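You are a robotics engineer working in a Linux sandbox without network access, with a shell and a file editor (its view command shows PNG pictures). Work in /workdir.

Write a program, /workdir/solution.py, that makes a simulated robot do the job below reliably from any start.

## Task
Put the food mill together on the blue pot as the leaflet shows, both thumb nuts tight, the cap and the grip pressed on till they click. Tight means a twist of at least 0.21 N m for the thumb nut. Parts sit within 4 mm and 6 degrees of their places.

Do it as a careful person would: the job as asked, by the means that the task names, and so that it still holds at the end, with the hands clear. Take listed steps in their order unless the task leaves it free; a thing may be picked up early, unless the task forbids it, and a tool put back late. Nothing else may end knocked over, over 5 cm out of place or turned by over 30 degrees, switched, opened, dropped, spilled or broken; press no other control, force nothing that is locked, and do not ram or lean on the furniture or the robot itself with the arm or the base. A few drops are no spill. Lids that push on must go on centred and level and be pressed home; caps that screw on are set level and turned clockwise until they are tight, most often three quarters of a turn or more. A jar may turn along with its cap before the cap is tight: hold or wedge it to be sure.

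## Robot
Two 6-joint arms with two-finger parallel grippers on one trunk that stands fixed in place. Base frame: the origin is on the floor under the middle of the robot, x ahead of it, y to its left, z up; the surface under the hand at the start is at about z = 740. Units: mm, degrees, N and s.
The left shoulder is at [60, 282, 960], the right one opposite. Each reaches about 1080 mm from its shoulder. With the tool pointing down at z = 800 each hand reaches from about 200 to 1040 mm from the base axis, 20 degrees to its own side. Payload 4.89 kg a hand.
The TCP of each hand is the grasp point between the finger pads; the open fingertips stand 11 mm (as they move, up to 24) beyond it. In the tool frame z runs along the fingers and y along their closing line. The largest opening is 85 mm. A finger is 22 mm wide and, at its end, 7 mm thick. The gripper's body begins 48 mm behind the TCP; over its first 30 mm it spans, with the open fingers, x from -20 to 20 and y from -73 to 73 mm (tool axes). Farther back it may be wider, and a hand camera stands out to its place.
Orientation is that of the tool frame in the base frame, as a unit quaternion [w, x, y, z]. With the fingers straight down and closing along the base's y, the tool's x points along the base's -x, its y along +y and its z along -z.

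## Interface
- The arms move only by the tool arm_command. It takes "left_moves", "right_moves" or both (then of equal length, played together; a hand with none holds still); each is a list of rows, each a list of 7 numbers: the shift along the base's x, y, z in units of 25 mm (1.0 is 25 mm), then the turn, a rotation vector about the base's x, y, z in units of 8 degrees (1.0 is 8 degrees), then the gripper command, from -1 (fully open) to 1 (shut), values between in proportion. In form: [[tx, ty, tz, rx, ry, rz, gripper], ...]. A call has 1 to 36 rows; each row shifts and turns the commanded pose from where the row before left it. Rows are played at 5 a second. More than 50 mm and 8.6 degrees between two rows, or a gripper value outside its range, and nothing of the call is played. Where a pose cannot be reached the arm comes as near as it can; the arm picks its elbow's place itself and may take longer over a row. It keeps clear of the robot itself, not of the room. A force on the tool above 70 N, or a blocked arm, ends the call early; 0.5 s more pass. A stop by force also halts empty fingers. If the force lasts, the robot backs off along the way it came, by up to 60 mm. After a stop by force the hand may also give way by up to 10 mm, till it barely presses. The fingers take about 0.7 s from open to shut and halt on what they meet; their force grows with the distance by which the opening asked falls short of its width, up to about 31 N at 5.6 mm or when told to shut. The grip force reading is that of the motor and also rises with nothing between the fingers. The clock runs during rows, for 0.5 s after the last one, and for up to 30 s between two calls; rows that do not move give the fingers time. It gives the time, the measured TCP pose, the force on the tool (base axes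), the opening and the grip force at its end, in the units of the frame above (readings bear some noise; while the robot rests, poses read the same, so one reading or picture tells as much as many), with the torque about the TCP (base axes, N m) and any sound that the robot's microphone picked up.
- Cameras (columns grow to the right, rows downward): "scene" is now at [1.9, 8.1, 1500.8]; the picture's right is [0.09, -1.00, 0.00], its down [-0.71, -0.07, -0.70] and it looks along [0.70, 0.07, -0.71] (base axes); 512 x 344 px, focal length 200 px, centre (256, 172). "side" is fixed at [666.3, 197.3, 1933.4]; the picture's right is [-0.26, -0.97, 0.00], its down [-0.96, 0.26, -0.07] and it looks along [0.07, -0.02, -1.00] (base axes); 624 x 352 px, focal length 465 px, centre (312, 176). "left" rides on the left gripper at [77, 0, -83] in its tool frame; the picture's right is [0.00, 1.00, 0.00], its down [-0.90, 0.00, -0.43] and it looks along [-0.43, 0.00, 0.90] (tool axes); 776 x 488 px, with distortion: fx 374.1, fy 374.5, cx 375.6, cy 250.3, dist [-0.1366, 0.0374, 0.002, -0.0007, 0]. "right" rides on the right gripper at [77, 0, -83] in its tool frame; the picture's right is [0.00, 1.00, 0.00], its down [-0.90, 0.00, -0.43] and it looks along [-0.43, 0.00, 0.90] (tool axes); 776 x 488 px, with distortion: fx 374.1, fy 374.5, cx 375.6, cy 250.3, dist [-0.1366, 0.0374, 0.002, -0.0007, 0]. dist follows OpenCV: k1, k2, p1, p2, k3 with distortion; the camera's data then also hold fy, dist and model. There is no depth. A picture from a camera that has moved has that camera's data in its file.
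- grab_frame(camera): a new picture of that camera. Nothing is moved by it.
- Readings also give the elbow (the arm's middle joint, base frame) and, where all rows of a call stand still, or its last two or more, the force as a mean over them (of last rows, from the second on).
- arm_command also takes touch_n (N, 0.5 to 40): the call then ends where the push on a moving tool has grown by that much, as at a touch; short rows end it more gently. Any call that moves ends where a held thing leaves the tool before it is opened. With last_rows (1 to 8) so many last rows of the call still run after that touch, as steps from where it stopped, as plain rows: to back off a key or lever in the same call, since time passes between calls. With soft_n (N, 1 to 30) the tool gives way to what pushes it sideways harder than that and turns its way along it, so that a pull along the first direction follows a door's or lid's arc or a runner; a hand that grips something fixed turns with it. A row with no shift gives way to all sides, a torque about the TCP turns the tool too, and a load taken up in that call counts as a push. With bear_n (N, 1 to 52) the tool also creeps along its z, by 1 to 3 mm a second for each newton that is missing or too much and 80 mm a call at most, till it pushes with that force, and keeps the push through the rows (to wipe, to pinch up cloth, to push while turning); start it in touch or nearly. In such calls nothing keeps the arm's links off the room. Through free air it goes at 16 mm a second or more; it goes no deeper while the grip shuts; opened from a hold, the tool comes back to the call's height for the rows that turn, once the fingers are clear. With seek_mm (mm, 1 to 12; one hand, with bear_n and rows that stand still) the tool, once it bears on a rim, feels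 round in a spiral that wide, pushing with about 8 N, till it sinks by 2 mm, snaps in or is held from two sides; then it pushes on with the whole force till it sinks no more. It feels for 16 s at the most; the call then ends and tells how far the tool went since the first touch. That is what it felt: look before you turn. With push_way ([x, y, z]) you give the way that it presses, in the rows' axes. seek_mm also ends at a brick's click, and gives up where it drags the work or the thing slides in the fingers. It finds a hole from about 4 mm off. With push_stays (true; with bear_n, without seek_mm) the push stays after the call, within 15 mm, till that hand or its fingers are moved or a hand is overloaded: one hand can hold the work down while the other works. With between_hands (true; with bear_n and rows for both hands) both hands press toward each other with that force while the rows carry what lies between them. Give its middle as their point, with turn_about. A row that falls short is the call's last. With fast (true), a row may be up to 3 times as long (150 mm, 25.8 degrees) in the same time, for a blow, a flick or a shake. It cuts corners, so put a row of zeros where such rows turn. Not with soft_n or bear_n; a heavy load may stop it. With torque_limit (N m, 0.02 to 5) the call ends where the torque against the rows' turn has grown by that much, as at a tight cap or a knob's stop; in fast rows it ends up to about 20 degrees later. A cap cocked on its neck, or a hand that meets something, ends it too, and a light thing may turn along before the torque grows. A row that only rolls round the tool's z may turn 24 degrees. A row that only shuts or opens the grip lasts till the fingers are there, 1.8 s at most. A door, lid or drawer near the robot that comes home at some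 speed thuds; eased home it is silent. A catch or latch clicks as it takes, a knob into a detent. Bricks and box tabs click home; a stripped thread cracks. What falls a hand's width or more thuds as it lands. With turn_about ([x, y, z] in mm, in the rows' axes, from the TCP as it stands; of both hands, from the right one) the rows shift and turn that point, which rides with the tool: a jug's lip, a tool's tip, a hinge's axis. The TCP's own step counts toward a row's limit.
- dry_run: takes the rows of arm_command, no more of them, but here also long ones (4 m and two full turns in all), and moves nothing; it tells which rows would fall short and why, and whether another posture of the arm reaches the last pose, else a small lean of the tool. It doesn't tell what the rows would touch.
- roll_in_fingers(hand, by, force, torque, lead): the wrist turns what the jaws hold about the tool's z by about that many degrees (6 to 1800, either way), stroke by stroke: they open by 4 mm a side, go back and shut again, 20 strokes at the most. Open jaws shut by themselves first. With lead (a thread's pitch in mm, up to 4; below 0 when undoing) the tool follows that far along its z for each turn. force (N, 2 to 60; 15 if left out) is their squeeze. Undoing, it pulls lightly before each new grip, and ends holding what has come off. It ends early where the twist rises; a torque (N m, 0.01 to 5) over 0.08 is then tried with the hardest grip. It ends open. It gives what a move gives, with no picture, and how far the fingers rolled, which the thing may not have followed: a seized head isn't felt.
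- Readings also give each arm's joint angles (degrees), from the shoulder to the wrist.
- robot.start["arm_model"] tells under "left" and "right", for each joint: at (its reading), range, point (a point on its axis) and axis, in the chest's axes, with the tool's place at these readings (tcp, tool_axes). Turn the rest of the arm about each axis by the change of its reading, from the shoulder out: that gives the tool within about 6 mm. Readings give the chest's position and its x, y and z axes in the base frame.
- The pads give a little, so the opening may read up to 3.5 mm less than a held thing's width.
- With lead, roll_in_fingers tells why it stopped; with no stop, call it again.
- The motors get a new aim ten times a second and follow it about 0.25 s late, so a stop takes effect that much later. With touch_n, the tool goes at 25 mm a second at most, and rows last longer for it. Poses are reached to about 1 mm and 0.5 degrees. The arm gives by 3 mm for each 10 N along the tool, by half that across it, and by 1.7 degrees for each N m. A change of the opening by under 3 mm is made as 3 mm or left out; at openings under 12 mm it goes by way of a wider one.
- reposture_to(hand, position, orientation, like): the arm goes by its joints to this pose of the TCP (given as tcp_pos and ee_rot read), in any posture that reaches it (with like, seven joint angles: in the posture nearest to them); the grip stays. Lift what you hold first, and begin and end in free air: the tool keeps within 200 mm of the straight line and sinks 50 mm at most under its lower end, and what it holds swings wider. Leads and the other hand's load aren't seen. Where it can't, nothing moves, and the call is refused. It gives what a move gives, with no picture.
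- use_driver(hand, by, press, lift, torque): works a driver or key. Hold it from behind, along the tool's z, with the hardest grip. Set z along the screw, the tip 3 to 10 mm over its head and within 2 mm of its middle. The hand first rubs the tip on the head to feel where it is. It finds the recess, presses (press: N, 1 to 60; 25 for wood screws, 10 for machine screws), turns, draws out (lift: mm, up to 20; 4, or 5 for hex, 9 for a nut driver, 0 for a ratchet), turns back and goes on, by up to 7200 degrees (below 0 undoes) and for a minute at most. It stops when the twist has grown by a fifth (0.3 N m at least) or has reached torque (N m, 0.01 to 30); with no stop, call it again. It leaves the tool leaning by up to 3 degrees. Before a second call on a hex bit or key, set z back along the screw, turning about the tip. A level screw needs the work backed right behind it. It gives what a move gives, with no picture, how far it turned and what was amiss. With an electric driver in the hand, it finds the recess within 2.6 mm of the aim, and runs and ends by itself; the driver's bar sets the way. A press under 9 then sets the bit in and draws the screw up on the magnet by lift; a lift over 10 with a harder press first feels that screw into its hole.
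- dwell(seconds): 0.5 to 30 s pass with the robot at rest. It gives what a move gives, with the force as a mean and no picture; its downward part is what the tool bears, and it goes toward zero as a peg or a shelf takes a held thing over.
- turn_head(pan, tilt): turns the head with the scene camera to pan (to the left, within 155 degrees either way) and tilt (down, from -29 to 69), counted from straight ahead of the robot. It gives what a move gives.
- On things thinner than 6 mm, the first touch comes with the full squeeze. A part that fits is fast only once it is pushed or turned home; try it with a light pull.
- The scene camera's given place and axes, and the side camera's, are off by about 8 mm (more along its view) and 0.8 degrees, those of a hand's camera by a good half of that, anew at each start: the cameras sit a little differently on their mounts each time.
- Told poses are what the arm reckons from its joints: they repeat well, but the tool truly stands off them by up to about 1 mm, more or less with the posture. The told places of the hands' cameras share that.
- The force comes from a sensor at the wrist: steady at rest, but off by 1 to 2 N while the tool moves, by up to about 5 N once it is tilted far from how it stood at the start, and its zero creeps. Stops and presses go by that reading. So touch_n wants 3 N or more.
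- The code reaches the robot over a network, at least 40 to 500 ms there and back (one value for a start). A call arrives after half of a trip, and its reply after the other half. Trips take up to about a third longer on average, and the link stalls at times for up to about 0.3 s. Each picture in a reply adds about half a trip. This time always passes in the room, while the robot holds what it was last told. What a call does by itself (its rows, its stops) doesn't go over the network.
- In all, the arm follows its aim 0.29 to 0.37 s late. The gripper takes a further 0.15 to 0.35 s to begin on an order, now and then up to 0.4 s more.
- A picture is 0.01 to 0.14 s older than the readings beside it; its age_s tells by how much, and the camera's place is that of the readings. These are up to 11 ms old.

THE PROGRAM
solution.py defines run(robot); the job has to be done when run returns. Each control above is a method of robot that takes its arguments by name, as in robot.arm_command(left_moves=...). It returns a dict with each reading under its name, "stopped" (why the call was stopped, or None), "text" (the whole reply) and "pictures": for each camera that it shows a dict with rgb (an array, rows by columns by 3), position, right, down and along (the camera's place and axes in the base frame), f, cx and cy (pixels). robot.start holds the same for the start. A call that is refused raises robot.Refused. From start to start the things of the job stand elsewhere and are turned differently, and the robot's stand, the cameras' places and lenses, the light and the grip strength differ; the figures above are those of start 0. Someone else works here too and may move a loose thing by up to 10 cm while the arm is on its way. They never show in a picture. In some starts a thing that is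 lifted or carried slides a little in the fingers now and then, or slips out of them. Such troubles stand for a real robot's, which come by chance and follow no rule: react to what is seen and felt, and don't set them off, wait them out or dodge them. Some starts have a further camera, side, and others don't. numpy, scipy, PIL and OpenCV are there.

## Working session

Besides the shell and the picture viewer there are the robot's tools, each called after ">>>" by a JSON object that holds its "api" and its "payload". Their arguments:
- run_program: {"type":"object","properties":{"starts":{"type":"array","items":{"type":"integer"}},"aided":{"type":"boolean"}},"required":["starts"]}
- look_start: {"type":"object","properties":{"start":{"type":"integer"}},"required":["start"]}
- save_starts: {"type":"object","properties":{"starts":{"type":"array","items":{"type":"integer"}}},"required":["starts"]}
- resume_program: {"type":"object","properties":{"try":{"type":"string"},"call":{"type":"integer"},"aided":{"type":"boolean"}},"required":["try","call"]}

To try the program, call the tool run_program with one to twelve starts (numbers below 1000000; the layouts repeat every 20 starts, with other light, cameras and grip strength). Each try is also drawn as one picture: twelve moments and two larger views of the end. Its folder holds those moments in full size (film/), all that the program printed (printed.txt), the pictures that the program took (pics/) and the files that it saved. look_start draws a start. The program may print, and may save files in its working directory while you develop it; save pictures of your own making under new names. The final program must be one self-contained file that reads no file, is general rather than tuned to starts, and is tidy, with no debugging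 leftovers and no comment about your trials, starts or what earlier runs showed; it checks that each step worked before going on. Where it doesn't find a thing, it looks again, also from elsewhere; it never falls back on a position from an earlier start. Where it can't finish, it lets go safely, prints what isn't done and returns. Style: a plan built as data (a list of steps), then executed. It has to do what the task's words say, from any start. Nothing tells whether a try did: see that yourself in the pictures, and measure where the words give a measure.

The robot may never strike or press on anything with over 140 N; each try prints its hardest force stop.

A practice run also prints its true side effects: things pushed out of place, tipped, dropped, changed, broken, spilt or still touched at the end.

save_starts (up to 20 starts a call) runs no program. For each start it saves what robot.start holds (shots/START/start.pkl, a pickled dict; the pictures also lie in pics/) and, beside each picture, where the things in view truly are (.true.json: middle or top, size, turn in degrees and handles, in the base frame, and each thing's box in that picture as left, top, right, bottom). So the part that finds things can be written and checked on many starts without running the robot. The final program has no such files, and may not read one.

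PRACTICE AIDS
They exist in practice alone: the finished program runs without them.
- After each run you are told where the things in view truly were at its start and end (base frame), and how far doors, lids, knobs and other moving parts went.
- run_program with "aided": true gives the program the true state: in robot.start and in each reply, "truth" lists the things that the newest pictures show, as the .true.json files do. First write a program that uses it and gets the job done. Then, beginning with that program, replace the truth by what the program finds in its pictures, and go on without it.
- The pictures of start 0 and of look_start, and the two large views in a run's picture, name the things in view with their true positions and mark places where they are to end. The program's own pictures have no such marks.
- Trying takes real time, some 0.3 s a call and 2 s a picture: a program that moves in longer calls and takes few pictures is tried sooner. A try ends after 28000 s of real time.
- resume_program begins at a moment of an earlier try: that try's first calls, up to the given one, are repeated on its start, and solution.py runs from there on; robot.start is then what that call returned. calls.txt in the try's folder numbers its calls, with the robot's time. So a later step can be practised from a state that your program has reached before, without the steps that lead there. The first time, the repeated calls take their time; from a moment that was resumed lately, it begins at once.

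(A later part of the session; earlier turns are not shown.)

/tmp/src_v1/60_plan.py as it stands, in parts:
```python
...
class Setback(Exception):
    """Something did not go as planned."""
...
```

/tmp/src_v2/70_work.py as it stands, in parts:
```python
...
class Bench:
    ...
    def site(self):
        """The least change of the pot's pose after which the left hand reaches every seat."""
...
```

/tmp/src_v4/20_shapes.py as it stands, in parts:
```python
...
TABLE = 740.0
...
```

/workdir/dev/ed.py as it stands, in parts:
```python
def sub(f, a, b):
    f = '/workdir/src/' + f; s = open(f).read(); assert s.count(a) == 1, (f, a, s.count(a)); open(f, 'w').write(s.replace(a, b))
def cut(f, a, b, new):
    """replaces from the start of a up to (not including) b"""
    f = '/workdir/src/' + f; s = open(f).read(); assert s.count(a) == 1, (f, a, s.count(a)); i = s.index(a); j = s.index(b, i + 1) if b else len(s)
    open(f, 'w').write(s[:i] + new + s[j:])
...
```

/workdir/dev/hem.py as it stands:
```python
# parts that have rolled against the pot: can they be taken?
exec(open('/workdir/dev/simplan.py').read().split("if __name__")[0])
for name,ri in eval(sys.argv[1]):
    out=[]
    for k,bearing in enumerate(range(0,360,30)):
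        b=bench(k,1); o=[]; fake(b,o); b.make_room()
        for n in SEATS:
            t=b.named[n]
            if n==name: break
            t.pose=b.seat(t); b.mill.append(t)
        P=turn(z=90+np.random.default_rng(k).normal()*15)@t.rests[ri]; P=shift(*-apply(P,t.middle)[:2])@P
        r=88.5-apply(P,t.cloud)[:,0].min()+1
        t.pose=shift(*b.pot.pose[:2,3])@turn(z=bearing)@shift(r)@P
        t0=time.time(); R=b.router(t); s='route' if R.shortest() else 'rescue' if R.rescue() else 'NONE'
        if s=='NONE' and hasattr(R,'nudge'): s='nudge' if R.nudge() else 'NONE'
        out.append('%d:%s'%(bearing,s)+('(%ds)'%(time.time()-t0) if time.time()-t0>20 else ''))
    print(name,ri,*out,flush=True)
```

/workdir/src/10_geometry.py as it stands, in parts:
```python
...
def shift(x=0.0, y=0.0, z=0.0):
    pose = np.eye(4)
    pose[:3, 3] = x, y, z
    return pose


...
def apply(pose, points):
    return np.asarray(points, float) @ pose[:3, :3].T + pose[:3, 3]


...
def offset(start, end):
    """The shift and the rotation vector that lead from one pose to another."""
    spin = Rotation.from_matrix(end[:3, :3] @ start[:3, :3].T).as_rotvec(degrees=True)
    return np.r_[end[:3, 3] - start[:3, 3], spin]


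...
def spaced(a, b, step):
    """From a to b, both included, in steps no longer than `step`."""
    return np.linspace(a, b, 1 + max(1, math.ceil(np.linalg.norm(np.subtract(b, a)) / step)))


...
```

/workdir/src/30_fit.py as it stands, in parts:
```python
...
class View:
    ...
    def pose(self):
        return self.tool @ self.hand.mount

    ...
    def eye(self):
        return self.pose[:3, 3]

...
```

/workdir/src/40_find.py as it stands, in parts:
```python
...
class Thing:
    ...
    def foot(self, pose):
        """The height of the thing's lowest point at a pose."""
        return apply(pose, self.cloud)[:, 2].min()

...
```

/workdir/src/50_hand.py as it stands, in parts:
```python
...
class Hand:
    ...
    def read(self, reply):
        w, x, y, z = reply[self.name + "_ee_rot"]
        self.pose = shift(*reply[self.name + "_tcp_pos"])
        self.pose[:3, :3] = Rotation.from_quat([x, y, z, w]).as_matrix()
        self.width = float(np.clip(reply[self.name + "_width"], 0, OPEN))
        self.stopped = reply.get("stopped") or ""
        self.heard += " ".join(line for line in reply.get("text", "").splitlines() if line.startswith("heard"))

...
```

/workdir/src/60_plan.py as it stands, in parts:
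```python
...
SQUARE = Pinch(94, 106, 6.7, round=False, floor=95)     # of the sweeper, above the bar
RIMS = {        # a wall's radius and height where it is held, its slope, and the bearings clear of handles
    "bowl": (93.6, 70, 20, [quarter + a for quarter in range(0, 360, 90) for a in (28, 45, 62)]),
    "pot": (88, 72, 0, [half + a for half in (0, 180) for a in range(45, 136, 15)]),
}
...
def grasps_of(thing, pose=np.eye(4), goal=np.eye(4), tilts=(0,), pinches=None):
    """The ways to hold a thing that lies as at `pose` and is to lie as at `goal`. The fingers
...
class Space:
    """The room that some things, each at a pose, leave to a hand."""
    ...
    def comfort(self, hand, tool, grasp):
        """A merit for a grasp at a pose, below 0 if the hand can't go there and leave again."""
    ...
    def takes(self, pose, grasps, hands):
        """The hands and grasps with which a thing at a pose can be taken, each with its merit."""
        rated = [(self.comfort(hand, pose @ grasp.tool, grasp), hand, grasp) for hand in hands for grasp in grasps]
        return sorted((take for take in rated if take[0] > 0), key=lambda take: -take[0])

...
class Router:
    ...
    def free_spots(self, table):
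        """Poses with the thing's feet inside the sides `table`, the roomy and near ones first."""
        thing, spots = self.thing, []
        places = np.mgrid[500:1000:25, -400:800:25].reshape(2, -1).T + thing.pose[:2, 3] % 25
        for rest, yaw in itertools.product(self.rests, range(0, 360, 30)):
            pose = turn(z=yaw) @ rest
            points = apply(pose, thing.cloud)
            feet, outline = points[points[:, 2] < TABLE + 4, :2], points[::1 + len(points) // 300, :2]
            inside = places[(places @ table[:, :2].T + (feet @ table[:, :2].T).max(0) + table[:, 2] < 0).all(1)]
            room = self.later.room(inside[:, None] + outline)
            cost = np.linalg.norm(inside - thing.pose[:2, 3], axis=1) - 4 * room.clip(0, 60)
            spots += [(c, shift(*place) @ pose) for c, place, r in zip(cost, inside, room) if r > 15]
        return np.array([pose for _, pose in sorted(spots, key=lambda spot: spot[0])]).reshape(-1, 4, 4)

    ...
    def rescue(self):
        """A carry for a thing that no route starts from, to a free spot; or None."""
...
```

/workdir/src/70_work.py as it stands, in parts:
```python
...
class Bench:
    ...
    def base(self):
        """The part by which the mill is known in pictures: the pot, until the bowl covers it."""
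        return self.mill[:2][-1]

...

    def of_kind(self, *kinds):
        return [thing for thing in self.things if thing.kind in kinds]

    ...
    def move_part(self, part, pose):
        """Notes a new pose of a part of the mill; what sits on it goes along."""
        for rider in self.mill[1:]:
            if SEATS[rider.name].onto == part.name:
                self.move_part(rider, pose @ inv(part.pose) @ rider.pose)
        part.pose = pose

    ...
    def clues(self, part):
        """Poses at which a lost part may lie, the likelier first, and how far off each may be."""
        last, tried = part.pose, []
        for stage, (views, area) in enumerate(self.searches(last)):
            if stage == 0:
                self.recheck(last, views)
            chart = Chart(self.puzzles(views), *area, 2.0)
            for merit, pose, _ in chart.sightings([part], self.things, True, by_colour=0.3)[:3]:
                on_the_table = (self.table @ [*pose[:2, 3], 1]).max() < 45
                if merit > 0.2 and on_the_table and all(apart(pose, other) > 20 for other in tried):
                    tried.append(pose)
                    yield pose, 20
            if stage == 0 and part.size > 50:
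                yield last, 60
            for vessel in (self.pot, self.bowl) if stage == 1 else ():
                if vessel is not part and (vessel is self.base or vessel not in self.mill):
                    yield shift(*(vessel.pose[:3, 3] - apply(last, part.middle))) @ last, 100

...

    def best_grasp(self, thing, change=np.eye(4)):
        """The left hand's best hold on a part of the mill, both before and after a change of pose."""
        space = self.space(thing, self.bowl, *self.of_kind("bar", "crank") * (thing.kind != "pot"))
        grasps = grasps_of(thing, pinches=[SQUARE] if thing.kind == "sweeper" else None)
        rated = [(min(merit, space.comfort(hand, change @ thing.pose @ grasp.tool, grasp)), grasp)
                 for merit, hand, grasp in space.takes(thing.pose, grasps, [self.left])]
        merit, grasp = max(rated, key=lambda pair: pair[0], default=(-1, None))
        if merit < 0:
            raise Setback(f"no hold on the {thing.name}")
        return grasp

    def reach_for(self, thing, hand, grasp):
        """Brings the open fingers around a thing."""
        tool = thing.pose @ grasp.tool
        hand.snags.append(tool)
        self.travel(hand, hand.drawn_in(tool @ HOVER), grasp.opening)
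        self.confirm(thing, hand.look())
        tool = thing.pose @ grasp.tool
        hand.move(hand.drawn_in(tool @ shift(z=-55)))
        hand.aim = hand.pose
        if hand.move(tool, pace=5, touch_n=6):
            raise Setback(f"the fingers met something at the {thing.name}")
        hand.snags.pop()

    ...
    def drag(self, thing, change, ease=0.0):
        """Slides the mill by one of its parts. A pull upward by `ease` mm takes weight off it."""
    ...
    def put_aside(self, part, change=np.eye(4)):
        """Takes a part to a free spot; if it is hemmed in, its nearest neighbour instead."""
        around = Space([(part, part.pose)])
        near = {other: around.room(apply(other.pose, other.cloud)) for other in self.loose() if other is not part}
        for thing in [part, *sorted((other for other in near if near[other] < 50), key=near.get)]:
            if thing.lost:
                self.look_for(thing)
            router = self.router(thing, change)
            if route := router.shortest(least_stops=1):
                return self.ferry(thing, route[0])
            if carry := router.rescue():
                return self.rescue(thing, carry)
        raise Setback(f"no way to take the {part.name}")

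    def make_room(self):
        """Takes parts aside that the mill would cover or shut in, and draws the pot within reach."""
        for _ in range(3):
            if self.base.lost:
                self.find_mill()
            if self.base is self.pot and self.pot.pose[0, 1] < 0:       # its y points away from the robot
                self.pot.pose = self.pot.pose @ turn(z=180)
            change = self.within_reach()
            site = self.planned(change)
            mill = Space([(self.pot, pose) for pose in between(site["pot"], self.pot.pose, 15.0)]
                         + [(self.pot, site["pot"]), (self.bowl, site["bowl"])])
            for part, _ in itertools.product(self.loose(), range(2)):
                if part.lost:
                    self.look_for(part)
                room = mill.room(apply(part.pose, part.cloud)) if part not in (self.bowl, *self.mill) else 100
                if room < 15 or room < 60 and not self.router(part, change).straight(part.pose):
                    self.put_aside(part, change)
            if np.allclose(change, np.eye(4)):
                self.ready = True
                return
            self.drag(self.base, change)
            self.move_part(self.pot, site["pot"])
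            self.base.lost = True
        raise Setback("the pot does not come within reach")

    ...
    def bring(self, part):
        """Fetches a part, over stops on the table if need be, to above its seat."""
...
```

```bash
cd /workdir; export OMP_NUM_THREADS=1 OPENBLAS_NUM_THREADS=1; cat > /tmp/e.py <<'E'
exec(open('/workdir/dev/ed.py').read())
D='40_find.py'; P='60_plan.py'
cut(W,'    def best_grasp(self','    def reach_for','''    def holds(self, thing, change):
        """The left hand's grasps on a part of the mill that serve before and after a change of its
        pose, the best first."""
        space = self.space(thing, self.bowl, *self.of_kind("bar", "crank") * (thing.kind not in RIMS))
        grasps = grasps_of(thing, pinches=[SQUARE] if thing.kind == "sweeper" else None)
        rated = [(min(merit, space.comfort(hand, change @ thing.pose @ grasp.tool, grasp)), grasp)
                 for merit, hand, grasp in space.takes(thing.pose, grasps, [self.left])]
        return [grasp for merit, grasp in sorted(rated, key=lambda pair: -pair[0]) if merit > 0]

    def best_grasp(self, thing, change=np.eye(4)):
        for grasp in self.holds(thing, change):
            return grasp
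        raise Setback(f"no hold on the {thing.name}")

''')
sub(W,'''        space = self.space(thing, self.bowl, *self.of_kind("bar", "crank") * (thing.kind not in RIMS))
''','''        space = self.space(thing) if thing.kind in RIMS else self.space(thing, *self.of_kind("bowl", "bar", "crank"))
''')
sub(W,'''                return self.rescue(thing, carry)
        raise Setback(f"no way to take the {part.name}")
''','''                return self.rescue(thing, carry)
        self.draw_back(part)
        raise Setback(f"the {part.name} is hemmed in")

    def draw_back(self, part):
        """Slides the mill away from a part on the table that lies too close to it to be taken."""
        mill = np.vstack([apply(thing.pose, thing.cloud[::3]) for thing in self.mill[:2]])
        around, others = Space([(part, part.pose)]), self.space(*self.mill).tree
        if around.room(mill) > 60 or part.foot(part.pose) > TABLE + 10:
            return
        least = min(8, others.query(mill)[0].min() - 2)
        for step in sorted(np.mgrid[-200:201:20, -200:201:20, 0:1].reshape(3, -1).T, key=np.linalg.norm):
            if (around.room(mill + step) > 70 and self.inside(shift(*step) @ self.pot.pose) > 90
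                    and all(others.query(mill + way)[0].min() > least for way in spaced(0 * step, step, 10))
                    and self.holds(self.base, shift(*step))):
                return self.slide_mill(shift(*step))

    def slide_mill(self, change):
        self.ready = False
        self.drag(self.base, change)
        self.move_part(self.pot, change @ self.pot.pose)
        self.base.lost = True
''')
sub(W,'''            self.drag(self.base, change)
            self.move_part(self.pot, site["pot"])
            self.base.lost = True
''','''            self.slide_mill(change)
''')
sub(W,'''                on_the_table = (self.table @ [*pose[:2, 3], 1]).max() < 45
                if merit > 0.2 and on_the_table and all(''','''                if merit > 0.2 and self.inside(pose) > -45 and all(''')
sub(W,'''    def of_kind(self''','''    def inside(self, pose):
        """How far a pose is within the area that is surely on the table."""
        return -(self.table @ [*pose[:2, 3], 1]).max()

    def of_kind(self''')
sub(P,'''            inside = places[(places @ table[:, :2].T + (feet @ table[:, :2].T).max(0) + table[:, 2] < 0).all(1)]
            room = self.later.room(inside[:, None] + outline)
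            cost = np.linalg.norm(inside - thing.pose[:2, 3], axis=1) - 4 * room.clip(0, 60)
            spots += [(c, shift(*place) @ pose) for c, place, r in zip(cost, inside, room) if r > 15]
''','''            inside = -(places @ table[:, :2].T + (feet @ table[:, :2].T).max(0) + table[:, 2]).max(1)
            room = self.later.room(places[:, None] + outline)
            cost = np.linalg.norm(places - thing.pose[:2, 3], axis=1) - 4 * room.clip(0, 60) - 2 * inside.clip(0, 60)
            spots += [(cost[k], shift(*places[k]) @ pose) for k in np.flatnonzero((room > 15) & (inside > 0))]
''')
E
python3 /tmp/e.py; python3 - <<'E'
s=open('/workdir/dev/hem.py').read()
s=s.replace("""if s=='NONE' and hasattr(R,'nudge'): s='nudge' if R.nudge() else 'NONE'""","""if s=='NONE':
            p0=b.pot.pose; o.clear()
            try:
                b.draw_back(t); d=offset(p0,b.pot.pose); b.make_room(); e=offset(p0,b.pot.pose); b.bring(t); s='[%.0f,%.0f>%.0f,%.0f]'%(d[0],d[1],e[0],e[1])
            except Setback as e: s='FAIL '+str(e)+str(o)""")
open('/workdir/dev/hem.py','w').write(s)
E
(python3 dev/hem.py '[("spring",1),("first nut",2)]' > /tmp/h0.txt 2>&1 &) ; timeout 575 python3 dev/hem.py '[("grip",0),("cap",1)]' > /tmp/h1.txt 2>&1; cat /tmp/h0.txt /tmp/h1.txt
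```

```text
spring 1 0:[-80,0>-80,0] 30:[-60,-60>-60,-60] 60:[40,-140>30,-130] 90:[0,-120>0,-120](23s) 120:[60,-60>-10,-50] 150:[40,-80>30,-70](22s) 180:[60,-100>-10,-70] 210:rescue 240:[80,80>20,90] 270:[60,100>60,100] 300:[-80,40>-80,40] 330:FAIL the collar is hemmed in['bow:L', 'bow:L']
grip 0 0:[-80,0>-80,0] 30:[-60,-60>-60,-60] 60:[-80,-60>-80,-60] 90:[80,-80>20,-60] 120:rescue 150:rescue 180:[60,-100>-10,-70] 210:rescue 240:rescue 270:rescue 300:[-80,60>-80,60] 330:[-80,20>-80,20]
cap 1 0:[-80,0>-80,0] 30:[-60,-60>-60,-60] 60:[-80,-40>-80,-40] 90:[60,-100>20,-100] 120:[40,-80>-10,-50] 150:[40,-80>30,-70] 180:[60,-100>-10,-70] 210:rescue 240:[80,80>20,90] 270:[80,80>80,80] 300:[-80,40>-80,40] 330:[-60,60>-60,60](23s)
```

```bash
pkill -f hem.py; cd /workdir; ls; ls dev src; wc -l src/*
```

```text
dev
pics
runs
shots
solution.py
src
start0
dev:
base0.py
bk.py
build.sh
cal.pkl
cal.py
det.py
dims.pkl
dims.py
dv.py
ed.py
epi.py
ev.sh
hem.py
ld.py
lg.sh
mk.py
mont.py
plot.py
r8.py
rl.py
sec.sh
shapes_param.py
simplan.py
tables.pkl
x_chaos.py
x_collect.py
x_log.py
x_run.py
x_t1.py
x_t2.py

src:
10_geometry.py
20_shapes.py
30_fit.py
40_find.py
50_hand.py
60_plan.py
70_work.py
80_run.py
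  276 src/10_geometry.py
   98 src/20_shapes.py
  274 src/30_fit.py
  230 src/40_find.py
  162 src/50_hand.py
  308 src/60_plan.py
  591 src/70_work.py
   54 src/80_run.py
 1993 total
```

```bash
cd /workdir; cat dev/x_log.py dev/x_run.py dev/x_chaos.py dev/mk.py dev/build.sh
```

```text
# ---- dev harness
import pickle, time, os, traceback, re
np.set_printoptions(precision=1, suppress=True, linewidth=220)
LOGF = open('log.txt', 'w'); TRUTHF = open('truth.pkl', 'wb')
def log(*a): print(*a, file=LOGF, flush=True)
SHORT = {'blue enamel pot': 'pot', 'food mill bowl': 'bowl', 'sieve disc': 'disc', 'spiral sweeper': 'sweeper', 'coil spring': 'spring', 'white collar': 'collar',
         'cross bar': 'bar', 'red crank': 'crank', 'thumb nut': 'nut', 'wooden grip': 'grip', 'red cap': 'cap', 'leaflet': 'leaflet'}
def pp(P): return '(%.1f %.1f %.1f y%.1f l%.1f)' % (*P[:3, 3], heading(P), lean(P)) if P is not None else 'None'
class Spy:
    def __init__(s, robot): s.r = robot; s.n = 0; s.start = robot.start; s.Refused = robot.Refused; s.truth = []; s.about = None; s.last = {}; s.handled = set()
    def __getattr__(s, name):
        def call(**kw):
            try: o = getattr(s.r, name)(**kw)
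            except s.r.Refused as e: s.n += 1; log(s.n, 'REFUSED', name, e); raise
            s.n += 1
            if name == 'grab_frame':
                s.truth = o.get('truth', []); pickle.dump((s.n, s.truth), TRUTHF); TRUTHF.flush()
                for t in s.truth:
                    n = SHORT.get(t['name'], t['name']); c = np.array(t['centre']); old = s.last.setdefault(n, [])
                    if n != s.about and n not in s.handled and len(old) >= 1 + (n == 'nut') and min(np.linalg.norm(c - x) for x in old) > 8: log('   MOVED', n, old[-1], c, 't', t['tilt'])
                    if not old or min(np.linalg.norm(c - x) for x in old) > 1: old.append(c); s.handled.discard(n) if n != s.about else 0
                log(s.n, 'look', kw['camera'], ' '.join('%s%s y%s t%s' % (SHORT.get(t['name']), t['centre'], t['yaw'], t['tilt']) for t in s.truth if s.about and SHORT.get(t['name']) == s.about))
                return o
            h = kw.get('hand') or ('left' if 'left_moves' in kw else 'right')
            rows = np.array(kw.get(h + '_moves', np.zeros((1, 7)))); opts = {k: v for k, v in kw.items() if not k.endswith('_moves') and k != 'hand'}
            said = [l for l in o['text'].split('\n') if not l.startswith(('left_', 'right_', 'time_s', 'chest', 'head', 'truth', 'stops so far')) and l.strip() and 'joints allow' not in l]
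            said = [re.sub(r'; the commanded pose.*| \((left|right) hand\)', '', l).replace('the force on the tool changed by as much as was asked', 'TOUCH').replace('stopped in row', 'row') for l in said]
            log(s.n, 't%.0f' % o['time_s'], name if name != 'arm_command' else '', h[0], len(rows), str(np.round(rows[:, :3].sum(0) * 25).astype(int)).replace('  ', ' '), ' '.join('%s=%s' % i for i in opts.items()), '->', np.array(o[h + '_tcp_pos']), 'F', np.array(o[h + '_wrist_force']),
                'T', ' '.join('%.2f' % x for x in o[h + '_wrist_torque']), 'w', o[h + '_width'], '|'.join(said)[:420])
            return o
        return call
_fit = fit
def fit(solids, pose, views, slack, screens=(), about=None):
    out, sup = _fit(solids, pose, views, slack, screens, about)
    if len(views) <= 3 and VERBOSE:
        name = next((k for k, v in SHAPES.items() if v is solids), '?')
        log('    fit', name, pp(out), 'moved', offset(pose, out), 'sup %.2f' % sup)
    return out, sup
VERBOSE = True
def spy_on(cls, *names):
    for name in names:
        def wrapper(self, *a, _f=getattr(cls, name), _n=name, **k):
            t = next((x.name if isinstance(x, Thing) else x for x in a if isinstance(x, (Thing, str))), None)
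            if t is not None: self.robot.about = t.split()[-1]
            if _n in ('take', 'drag'): self.robot.handled.add(self.robot.about)
            g = next((x for x in a if isinstance(x, Grasp)), None)
            if _n in TOP: save(self, _n + (t or ''))
            log('==', _n, t or '', 'tilt %.0f' % g.tilt if g else ''); t0 = time.process_time()
            try: r = _f(self, *a, **k)
            except Setback as e:
                if not hasattr(e, 'seen'): log('== SETBACK in', _n, ':', e); e.seen = 1
                raise
            if r is not None and not isinstance(r, list): log('==', _n, '->', pp(r) if np.shape(r) == (4, 4) else r)
            if _n in ('look_for', 'survey'): log('== found', {x.name: pp(x.pose) for x in self.things if t in (None, x.name)}, 'cpu %.0f' % (time.process_time() - t0))
            return r
        setattr(cls, name, wrapper)
TOP = ('look_for', 'put_aside', 'make_room', 'place', 'tighten', 'press', 'true_up', 'turn_straight', 'recover', 'lower')
def state(b):
    return dict(poses={t.name: t.pose for t in b.things}, lost=[t.name for t in b.things if t.lost], mill=[t.name for t in b.mill], table=b.table,
                hands={h.name: (h.mount, h.aim, h.opening, h.load and h.load.name, h.hold) for h in b.hands})
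def save(b, tag):
    pickle.dump(state(b), open('ck_%s_%d.pkl' % (tag.replace(' ', ''), b.robot.n), 'wb'))
def restore(b, f):
    d = pickle.loads(f[1]); b.robot.n = f[0]
    for t in b.things: t.pose = d['poses'][t.name]; t.lost = t.name in d.get('lost', [])
    b.ready = True; b.mill = [b.named[n] for n in d['mill']]; b.table = d['table']
    for h in b.hands:
        h.mount, h.aim, h.opening, load, h.hold = d['hands'][h.name]; h.load = load and b.named[load]
_find = Chart.find
def quiet_find(self, wanted, things, every_rest=False):
    global VERBOSE
    VERBOSE = False; _s = Thing.sighting; seen = []
    def sighting(t, *a, **k):
        r = _s(t, *a, **k); seen.append((r[0], t.name, r[1])); return r
    Thing.sighting = sighting
    try: _find(self, wanted, things, every_rest)
    finally: VERBOSE = True; Thing.sighting = _s
    if len(wanted) == 1: log('    sightings', *['%.2f%s' % (m, pp(p)) for m, n, p in sorted(seen, key=lambda x: -x[0])[:3]])
Chart.find = quiet_find
_tint = Thing.tint
def tint(self, *a):
    r = _tint(self, *a); t = np.array(TINTS.get(self.kind, STEEL)); m = (r - t) / ([0.06, 0.06, 0.3] + 0.25 * np.abs(t))
    if VERBOSE: log('    tint', self.kind, '%.2f %.2f %.2f' % tuple(r), 'factor %.2f' % math.exp(-.5 * m @ m))
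    return r
Thing.tint = tint
def quiet(name):
    def wrapper(self, thing, *a, _f=getattr(Bench, name)):
        global VERBOSE
        _s = Thing.sighting; seen = []
        def sighting(t, *a, **k):
            global VERBOSE
            VERBOSE = False; r = _s(t, *a, **k); VERBOSE = True; seen.append(r); return r
        Thing.sighting = sighting
        try: _f(self, thing, *a)
        finally: VERBOSE = True; Thing.sighting = _s
        log('    ' + name, *['%.2f%s' % (m, pp(p)) for m, p in sorted(seen, key=lambda x: -x[0])[:4]])
    setattr(Bench, name, wrapper)
quiet('examine'); quiet('look_into')
spy_on(Bench, 'survey', 'make_room', 'take', 'set_down', 'drag', 'look_for', 'line_up', 'lower', 'place', 'tighten', 'press', 'true_up', 'turn_straight', 'sits', 'recover', 'look_over', 'reach_for', 'examine', 'look_into', 'rescue', 'put_aside', 'find_mill')

STATE = %s
FROM, TO = None, None
def prepare(b): pass
#HOOK
def run(robot):
    b = Bench(Spy(robot)); plan = PLAN
    try:
        if STATE:
            restore(b, STATE); prepare(b)
            for h in b.hands: h.aim = h.pose
        for step in PLAN[PLAN.index(FROM) if FROM else 0:PLAN.index(TO) if TO else None]:
            if trouble := carry_out(b, *step):
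                log('#### FAILED', step, trouble); print('FAILED', step, trouble); carry_out(b, 'recover'); carry_out(b, 'stand_clear'); break
        else: log('#### DONE'); save(b, 'end')
    except Exception:
        log(traceback.format_exc()); print('CRASH')
# fault injection for testing the recovery code (practice only): the fingers are opened on the way
import zlib
_play = Hand.play; DROPS = {}
def chaos_setup(robot, n_table, n_mill):
    rng = np.random.default_rng(zlib.crc32(robot.start['pictures']['left']['rgb'].tobytes()))
    names = list(rng.permutation(['disc', 'sweeper', 'spring', 'collar', 'bar', 'first nut', 'crank', 'grip', 'cap', 'bowl', 'second nut']))
    for k, n in enumerate(names[:n_table + n_mill]): DROPS[str(n)] = ('table' if k < n_table else 'mill', np.random.default_rng(rng.integers(1 << 30)))
    log('CHAOS', {k: v[0] for k, v in DROPS.items()})
def chaos_play(self, poses, opening=None, **options):
    load = self.load
    if load is None or options or len(poses) < 9 or load.name not in DROPS: return _play(self, poses, opening, **options)
    mode, rng = DROPS[load.name]; pot = BENCH.pot.pose
    d = np.array([apart(p @ self.hold, pot) for p in poses])
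    ok = [k for k in range(3, len(poses)) if (d[k] > 130 + load.size * .5 and k < 16 if mode == 'table' else 25 < d[k] < 110)]
    if not ok: return _play(self, poses, opening, **options)
    del DROPS[load.name]; k = int(rng.choice(ok)); _play(self, poses[:k + 1])
    if mode == 'table' and load.kind not in ('bowl',) and rng.random() < 0.7:
        a = rng.uniform(0, 6.283); t = rng.uniform(15, 40) * (0.5 if load.kind == 'bar' else 1)
        goal = self.drawn_in(nudged(self.aim, np.array([0, 0, rng.uniform(25, 60), t * math.cos(a), t * math.sin(a), 0])))
        up = self.drawn_in(raised(self.aim, goal[2, 3] - self.aim[2, 3]))
        way = np.array([*between(self.aim, up, 20), *between(up, goal, 20)])
        if self.spare(way).min() > -6 and BENCH.space(load).gaps(self, way, np.vstack([hand_balls(round(self.width)), load_balls(load, self.hold)])).min() > 5: _play(self, list(way))
    log('== INJECTED drop of', load.name, mode, pp(self.aim @ self.hold))
    _play(self, [self.aim] * 4, min(self.width + 25, OPEN)); _play(self, [self.aim] * 4, 0.0)
Hand.play = chaos_play
_init = Bench.__init__
def chaos_init(self, robot):
    global BENCH
    _init(self, robot); BENCH = self; chaos_setup(robot, *CHAOS)
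Bench.__init__ = chaos_init
# usage: mk.py [checkpoint.pkl ['hook code']] -> solution.py = src + harness (+ embedded checkpoint)
import sys, glob, pickle, ast
t = open('/workdir/dev/x_run.py').read()
ck = sys.argv[1] if len(sys.argv) > 1 and sys.argv[1] != '-' else None
t = t.replace('STATE = %s', 'STATE = %r' % (ck and (int(ck.split('_')[-1][:-4]), open(ck, 'rb').read()),))
if len(sys.argv) > 2: t = t.replace('#HOOK', sys.argv[2])
s = ''.join(open(f).read() for f in sorted(glob.glob('/workdir/src/*.py'))) + open('/workdir/dev/x_log.py').read() + t
ast.parse(s); open('/workdir/solution.py', 'w').write(s); print(s.count('\n'), 'lines')
#!/bin/bash
# usage: dev/build.sh [extra files]  -> solution.py
cd /workdir && cat src/*.py "$@" > solution.py && python3 -c "import ast;ast.parse(open('solution.py').read())" && wc -l solution.py
```

```bash
cd /workdir; cat src/10_geometry.py src/20_shapes.py
```

```text
import copy
import functools
import itertools
import math
from typing import NamedTuple

import cv2
import numpy as np
from scipy import ndimage
from scipy.optimize import least_squares
from scipy.spatial import ConvexHull, cKDTree
from scipy.spatial.transform import Rotation


# ----------------------------------------------------------------------------------------------
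# Poses: 4 x 4 matrices, in mm; angles are in degrees
# ----------------------------------------------------------------------------------------------

def shift(x=0.0, y=0.0, z=0.0):
    pose = np.eye(4)
    pose[:3, 3] = x, y, z
    return pose


def turn(x=0.0, y=0.0, z=0.0):
    """The turn by a rotation vector."""
    pose = np.eye(4)
    pose[:3, :3] = cv2.Rodrigues(np.radians([x, y, z], dtype=float))[0]
    return pose


def inv(pose):
    return np.linalg.inv(pose)


def apply(pose, points):
    return np.asarray(points, float) @ pose[:3, :3].T + pose[:3, 3]


def unit(vectors):
    return vectors / (np.linalg.norm(vectors, axis=-1, keepdims=True) + 1e-12)


def wrap(angle):
    return (angle + 180.0) % 360.0 - 180.0


def heading(pose, axis=0):
    return math.degrees(math.atan2(pose[1, axis], pose[0, axis]))


def lean(pose):
    """The angle between a pose's z and the vertical."""
    return math.degrees(math.acos(np.clip(pose[2, 2], -1, 1)))


def offset(start, end):
    """The shift and the rotation vector that lead from one pose to another."""
    spin = Rotation.from_matrix(end[:3, :3] @ start[:3, :3].T).as_rotvec(degrees=True)
    return np.r_[end[:3, 3] - start[:3, 3], spin]


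def nudged(pose, step):
    """The pose after a shift and a turn about its own origin; undoes offset()."""
    moved = turn(*step[3:]) @ pose
    moved[:3, 3] = pose[:3, 3] + step[:3]
    return moved


def raised(pose, height):
    return shift(z=height) @ pose


def apart(a, b):
    """The level distance between two poses."""
    return math.hypot(*(a[:2, 3] - b[:2, 3]))


# ----------------------------------------------------------------------------------------------
# Solids. Each tells its edges as seen from an eye and which rays it blocks, and gives points
# spread over its surface.
# ----------------------------------------------------------------------------------------------

CREASE, OUTLINE = 0.4, 1.0      # how much an edge inside a silhouette counts, and one on it
SKIN = 0.4                      # a ray is not blocked by the surface that it starts from


def spaced(a, b, step):
    """From a to b, both included, in steps no longer than `step`."""
    return np.linspace(a, b, 1 + max(1, math.ceil(np.linalg.norm(np.subtract(b, a)) / step)))


def line(a, b, step):
    a, b = np.asarray(a, float), np.asarray(b, float)
    count = max(1, round(np.linalg.norm(b - a) / step))
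    share = (np.arange(count)[:, None] + 0.5) / count
    return a + share * (b - a), np.tile(unit(b - a), (count, 1))


def stack(curves):
    points, tangents, weights = zip(*curves)
    weights = [np.broadcast_to(w, len(p)) for w, p in zip(weights, points)]
    return np.vstack(points), np.vstack(tangents), np.concatenate(weights)


class Box:
    def __init__(self, xs, ys, zs, at=np.eye(4), drawn=True):
        self.low, self.high = np.array([sorted(xs), sorted(ys), sorted(zs)], float).T
        self.at, self.drawn = at, drawn

    def edges(self, eye, step):
        facing = np.array([eye < self.low, eye > self.high])
        bounds = np.array([self.low, self.high])
        curves = []
        for axis in range(3):
            u, v = (axis + 1) % 3, (axis + 2) % 3
            for i, j in ((0, 0), (0, 1), (1, 0), (1, 1)):
                ends = bounds.copy()
                ends[:, u], ends[:, v] = bounds[i, u], bounds[j, v]
                lit = int(facing[i, u]) + int(facing[j, v])
                curves.append((*line(*ends, step), (0.0, OUTLINE, CREASE)[lit]))
        return stack(curves)

    def blocks(self, starts, ways):
        ways = np.where(np.abs(ways) < 1e-9, 1e-9, ways)
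        a, b = (self.low - starts) / ways, (self.high - starts) / ways
        enter, leave = np.minimum(a, b).max(1), np.maximum(a, b).min(1)
        return (leave > SKIN) & (leave > enter + 0.05)

    def surface(self, step):
        axes = [spaced(low, high, step) for low, high in zip(self.low, self.high)]
        points = np.stack(np.meshgrid(*axes), -1).reshape(-1, 3)
        return points[((points == self.low) | (points == self.high)).any(1)]


class Lathe:
    """A turned solid. Its section is a loop of (radius, height) that runs up the outer side."""

    def __init__(self, section, at=np.eye(4), drawn=True):
        self.at, self.drawn = at, drawn
        self.a = np.array(section, float)
        self.b = np.roll(self.a, -1, 0)
        self.normals = unit((self.b - self.a)[:, ::-1] * [1, -1])

    def edges(self, eye, step):
        away, bearing = math.hypot(eye[0], eye[1]) + 1e-9, math.atan2(eye[1], eye[0])
        curves = []
        for k, ((r, z), (r2, z2)) in enumerate(zip(self.a, self.b)):
            before, after = self.normals[k - 1], self.normals[k]
            if r > 0:
                count = max(8, round(2 * math.pi * r / step))
                angle = np.arange(count) * 2 * math.pi / count
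                cos, sin = np.cos(angle), np.sin(angle)
                sight = np.c_[eye[0] * cos + eye[1] * sin - r, np.full(count, eye[2] - z)]
                lit = (sight @ before > 0).astype(int) + (sight @ after > 0)
                weight = np.array([0.0, OUTLINE, CREASE * (before @ after < 0.8)])[lit]
                curves.append((np.c_[r * cos, r * sin, np.full(count, z)],
                               np.c_[-sin, cos, np.zeros(count)], weight))
            if abs(after[0]) > 1e-3 and max(r, r2) > 0:
                cos = (r - after[1] * (eye[2] - z) / after[0]) / away
                for side in (-1, 1):
                    angle = bearing + side * math.acos(np.clip(cos, -1, 1))
                    out = np.array([math.cos(angle), math.sin(angle)])
                    seen = abs(cos) < 1 and after[0] > 0
                    curves.append((*line([*out * r, z], [*out * r2, z2], step), OUTLINE * seen))
        return stack(curves)

    def blocks(self, starts, ways):
        hit = np.zeros(len(starts), bool)
        rise = np.where(np.abs(ways[:, 2]) < 1e-9, 1e-9, ways[:, 2])
        for (r, z), (r2, z2) in zip(self.a, self.b):
            if z == z2:
                t = (z - starts[:, 2]) / rise
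                radius = np.linalg.norm(starts[:, :2] + t[:, None] * ways[:, :2], axis=1)
                hit |= (t > SKIN) & (radius > min(r, r2)) & (radius < max(r, r2))
            elif max(r, r2) > 0:
                slope = (r2 - r) / (z2 - z)
                here = r + slope * (starts[:, 2] - z)
                a = (ways[:, :2] ** 2).sum(1) - (slope * rise) ** 2 + 1e-12
                b = (starts[:, :2] * ways[:, :2]).sum(1) - here * slope * rise
                root = b * b - a * ((starts[:, :2] ** 2).sum(1) - here ** 2)
                for side in (-1, 1):
                    t = (side * np.sqrt(np.abs(root)) - b) / a
                    share = (starts[:, 2] + t * rise - z) / (z2 - z)
                    hit |= (root > 1e-6) & (t > SKIN) & (share > 0) & (share < 1)
        return hit

    def surface(self, step):
        rings = []
        for r, z in np.vstack([spaced(a, b, step)[:-1] for a, b in zip(self.a, self.b)]):
            angle = np.linspace(0, 2 * math.pi, 2 + round(2 * math.pi * r / step))[:-1]
            rings.append(np.c_[r * np.cos(angle), r * np.sin(angle), np.full(len(angle), z)])
        return np.vstack(rings)


class Blade(Lathe):
    """A spiral plate that climbs from `low` to `high` over `sweep` degrees, starting at x."""

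    def __init__(self, inner, outer, low, high, sweep):
        super().__init__([(inner, 0), (outer, 0), (outer, high), (inner, high)])
        self.inner, self.outer, self.low, self.high = inner, outer, low, high
        self.sweep = math.radians(sweep)

    def point(self, radius, angle):
        height = self.low + (self.high - self.low) * angle / self.sweep
        return np.stack([radius * np.cos(angle), radius * np.sin(angle), height], -1)

    def edges(self, eye, step):
        angle = np.linspace(0, self.sweep, round(self.outer * self.sweep / step))
        rim = self.point(self.outer, angle)
        curves = [(rim, unit(self.point(self.outer, angle + 1e-3) - rim), OUTLINE)]
        for end in (0.0, self.sweep):
            ends = self.point(self.inner, end), self.point(self.outer, end)
            curves.append((*line(*ends, step), OUTLINE))
        return stack(curves)

    def blocks(self, starts, ways):
        hit = np.zeros(len(starts), bool)
        rise = np.where(np.abs(ways[:, 2]) < 1e-9, 1e-9, ways[:, 2])
        for height in np.linspace(self.low, self.high, 12):
            t = (height - starts[:, 2]) / rise
            x, y = (starts[:, :2] + t[:, None] * ways[:, :2]).T
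            angle, radius = np.arctan2(y, x) % (2 * math.pi), np.hypot(x, y)
            level = np.abs(self.point(1.0, angle)[:, 2] - height) < 1.3
            hit |= (t > 5) & level & (radius < self.outer) & (angle < self.sweep)
        return hit

    def surface(self, step):
        return np.vstack([self.point(r, spaced(0.0, self.sweep, step / r))
                          for r in spaced(self.inner, self.outer, step)])


class Lines:
    """Straight edges that are always in sight, with no body behind them."""
    at, drawn = np.eye(4), True

    def __init__(self, ends):
        self.ends = ends

    def edges(self, eye, step):
        return stack([(*line(a, b, step), OUTLINE) for a, b in self.ends])

    def blocks(self, starts, ways):
        return np.zeros(len(starts), bool)

    def surface(self, step):
        return np.vstack([spaced(a, b, step) for a, b in self.ends])


def rod(radius, low, high, **more):
    return Lathe([(0, low), (radius, low), (radius, high), (0, high)], **more)


def tube(inner, outer, height, **more):
    return Lathe([(inner, 0), (outer, 0), (outer, height), (inner, height)], **more)


def surface(solids, step):
    return np.vstack([apply(solid.at, solid.surface(step)) for solid in solids])


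def blocked(solids, pose, points, eye):
    """Which of the points do these solids, standing at `pose`, hide from the eye?"""
    hidden = np.zeros(len(points), bool)
    for solid in solids:
        back = inv(pose @ solid.at)
        starts = apply(back, points)
        hidden |= solid.blocks(starts, unit(apply(back, eye) - starts))
    return hidden


def sunk(solids, pose, points):
    """How many of the points lie more than 2 mm deep in these solids?"""
    for way in (*np.eye(3), *-np.eye(3)):
        points = points[blocked(solids, pose, points + 2 * way, pose[:3, 3] + 1e5 * way)]
    return len(points)


# ----------------------------------------------------------------------------------------------
# The shapes of the hand and of the things. A part's origin is under its axis, at its foot.
# ----------------------------------------------------------------------------------------------

TABLE = 740.0
OPEN = 85.2
SIDES = (-1, 1)
TOLD_MOUNT = shift(76.9, 0, -83.8) @ turn(y=-25.53) @ turn(z=90)     # the camera, in the tool's frame


def tip_reach(width):
    """How far the fingertips stand beyond the TCP at an opening."""
    return math.sqrt(57.15 ** 2 - (width / 2 - 5.2) ** 2) - 32.6


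def pad_outline(shank):
    """The sharp edges of the open fingers in their camera; of the outer ones, `shank` mm."""
    ends = []
    for side in SIDES:
        inner, outer = side * 43.06, side * 49.73
        ends += [((-11.07, inner, -25), (-11.07, inner, 7.5)), ((-7, inner, 11.5), (7, inner, 11.5)),
                 ((10.3, inner + side, 9.6), (10.3, outer - side, 9.6)),
                 ((11.07, outer, 7.5), (11.07, outer, 7.5 - shank))]
    return [Lines(ends)]


def hand_solids(width):
    """What of the hand its own camera sees, a little oversize."""
    tip, half = tip_reach(width), width / 2
    solids = [Box((-30, 30), (-75, 75), (-80, -47))]
    for side in SIDES:
        for wide, near, far, back, front in ((11.7, -0.3, 8, tip - 38, tip + 1.2),
                                             (9, 7, 17, tip - 40, tip - 8),
                                             (19, -0.3, 42, -50, tip - 37)):
            solids.append(Box((-wide, wide), (side * (half + near), side * (half + far)), (back, front)))
    return solids


@functools.cache
def hand_balls(width):
    """The whole hand as balls: rows of centre and radius."""
    tip, half = tip_reach(width), width / 2
    chains = [((0, 0, -105), (0, 0, -240), 44), ((77, 0, -88), (35, 0, -150), 25),
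              ((-50, 0, -135), (-50, 0, -200), 32)]
    for side in SIDES:
        pad, knuckle = side * (half + 3.7), side * (54 + 0.16 * half)
        chains += [((x, pad, tip - 4), (x, pad, tip - 36), 4.2) for x in (-7, 0, 7)]
        chains += [((x, side * (half + 8), tip - 47), (x, side * 13, -78), 10) for x in (-10, 10)]
        chains += [((x, side * 24, -96), (x, side * 24, -116), 18) for x in (-22, 22)]
        chains += [((0, side * (half + 8), tip - 20), (0, side * (half + 11), tip - 42), 8),
                   ((0, side * (half + 22), tip - 51), (0, knuckle, -64 - 0.56 * half), 12)]
    return np.array([(*centre, radius) for a, b, radius in chains for centre in spaced(a, b, 1.2 * radius)])


def along_x(y, z):
    return shift(0, y, z) @ turn(y=90)


def along_y(x, z):
    return shift(x, 0, z) @ turn(x=-90)


SHAPES = {
    "leaflet": [Box((-210, 210), (0, 323), (-0.5, 0), at=shift(z=1.5) @ turn(x=55))],
    "pot": [
        Lathe([(0, 0), (85, 0), (88.5, 6), (89.5, 85), (86.5, 85), (86.5, 10), (85.5, 6.5), (83, 4),
               (79.5, 3), (0, 3)]),
        *[rod(4.5, -23, 23, at=along_y(122 * side, 73.2)) for side in SIDES],
        *[rod(4.5, *sorted((86 * side, 110 * side)), at=along_x(34.6 * y, 73.2))
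          for side in SIDES for y in SIDES],
        *[rod(5, -8, 8, drawn=False, at=shift(118 * x, 30 * y, 73.2) @ turn(z=45 * x * y) @ turn(x=90))
          for x in SIDES for y in SIDES]],
    "bowl": [
        Lathe([(53, 0), (63, 0), (84, 36.7), (96.2, 36.7), (96.2, 39.8), (84.2, 39.8), (99.1, 80.5),
               (95.7, 80.5), (81, 40), (60.7, 7), (60.7, 3.5), (53, 3.5)]),
        *[Box((99 * side, 123 * side), (-13.7, 13.7), (76, 80)) for side in SIDES],
        *[rod(3, 80, 101, at=shift(110 * side)) for side in SIDES],
        Box((-8, 8), (-114, -95), (64, 72), drawn=False),
        Lathe([(0, -188), (8.6, -188), (11.6, -183), (11.6, -124), (8.5, -114), (0, -114)], at=along_y(0, 68.5))],
    "disc": [Lathe([(0, 0), (59.7, 0), (59.7, 2.8), (6, 2.8), (6, 20), (4, 23), (0, 23)])],
    "sweeper": [
        Lathe([(0, 0), (17, 0), (17, 30), (14, 34.2), (4.95, 34.2), (4.95, 89), (0, 89)]),
        Box((-3.35, 3.35), (-3.35, 3.35), (89, 106)), rod(2.5, 106, 117), Blade(17, 56, 3, 25.2, 332)],
    "spring": [tube(7.4, 9.5, 28)],
    "collar": [tube(5.85, 14, 11.3)],
    "bar": [
        Box((-124, 124), (-12, 12), (0, 10)), tube(5.8, 12, 16),
        *[rod(3.87, 9.99, 10, at=shift(110 * side)) for side in SIDES]],
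    "nut": [Lathe([(4, 0), (9, 0), (9, 6), (15.1, 6), (15.1, 15.7), (13.6, 17), (4, 17)])],
    "crank": [
        Box((-12, 12), (-12, 12), (0, 16)), Box((12, 81.5), (-8.4, 8.4), (0.4, 9.5)),
        rod(4, 9.5, 36, at=shift(70)), Box((-3.86, 3.86), (-3.86, 3.86), (15.99, 16))],
    "grip": [Lathe([(4, 0), (12, 0), (12, 28), (15.6, 32.5), (15.6, 39.3), (13.1, 43.2), (0, 46),
                    (0, 26), (4, 26)])],
    "cap": [Lathe([(3.5, 0), (10.9, 0), (10.9, 14.7), (8, 17.1), (0, 19), (0, 13), (3.5, 13)])],
}
```

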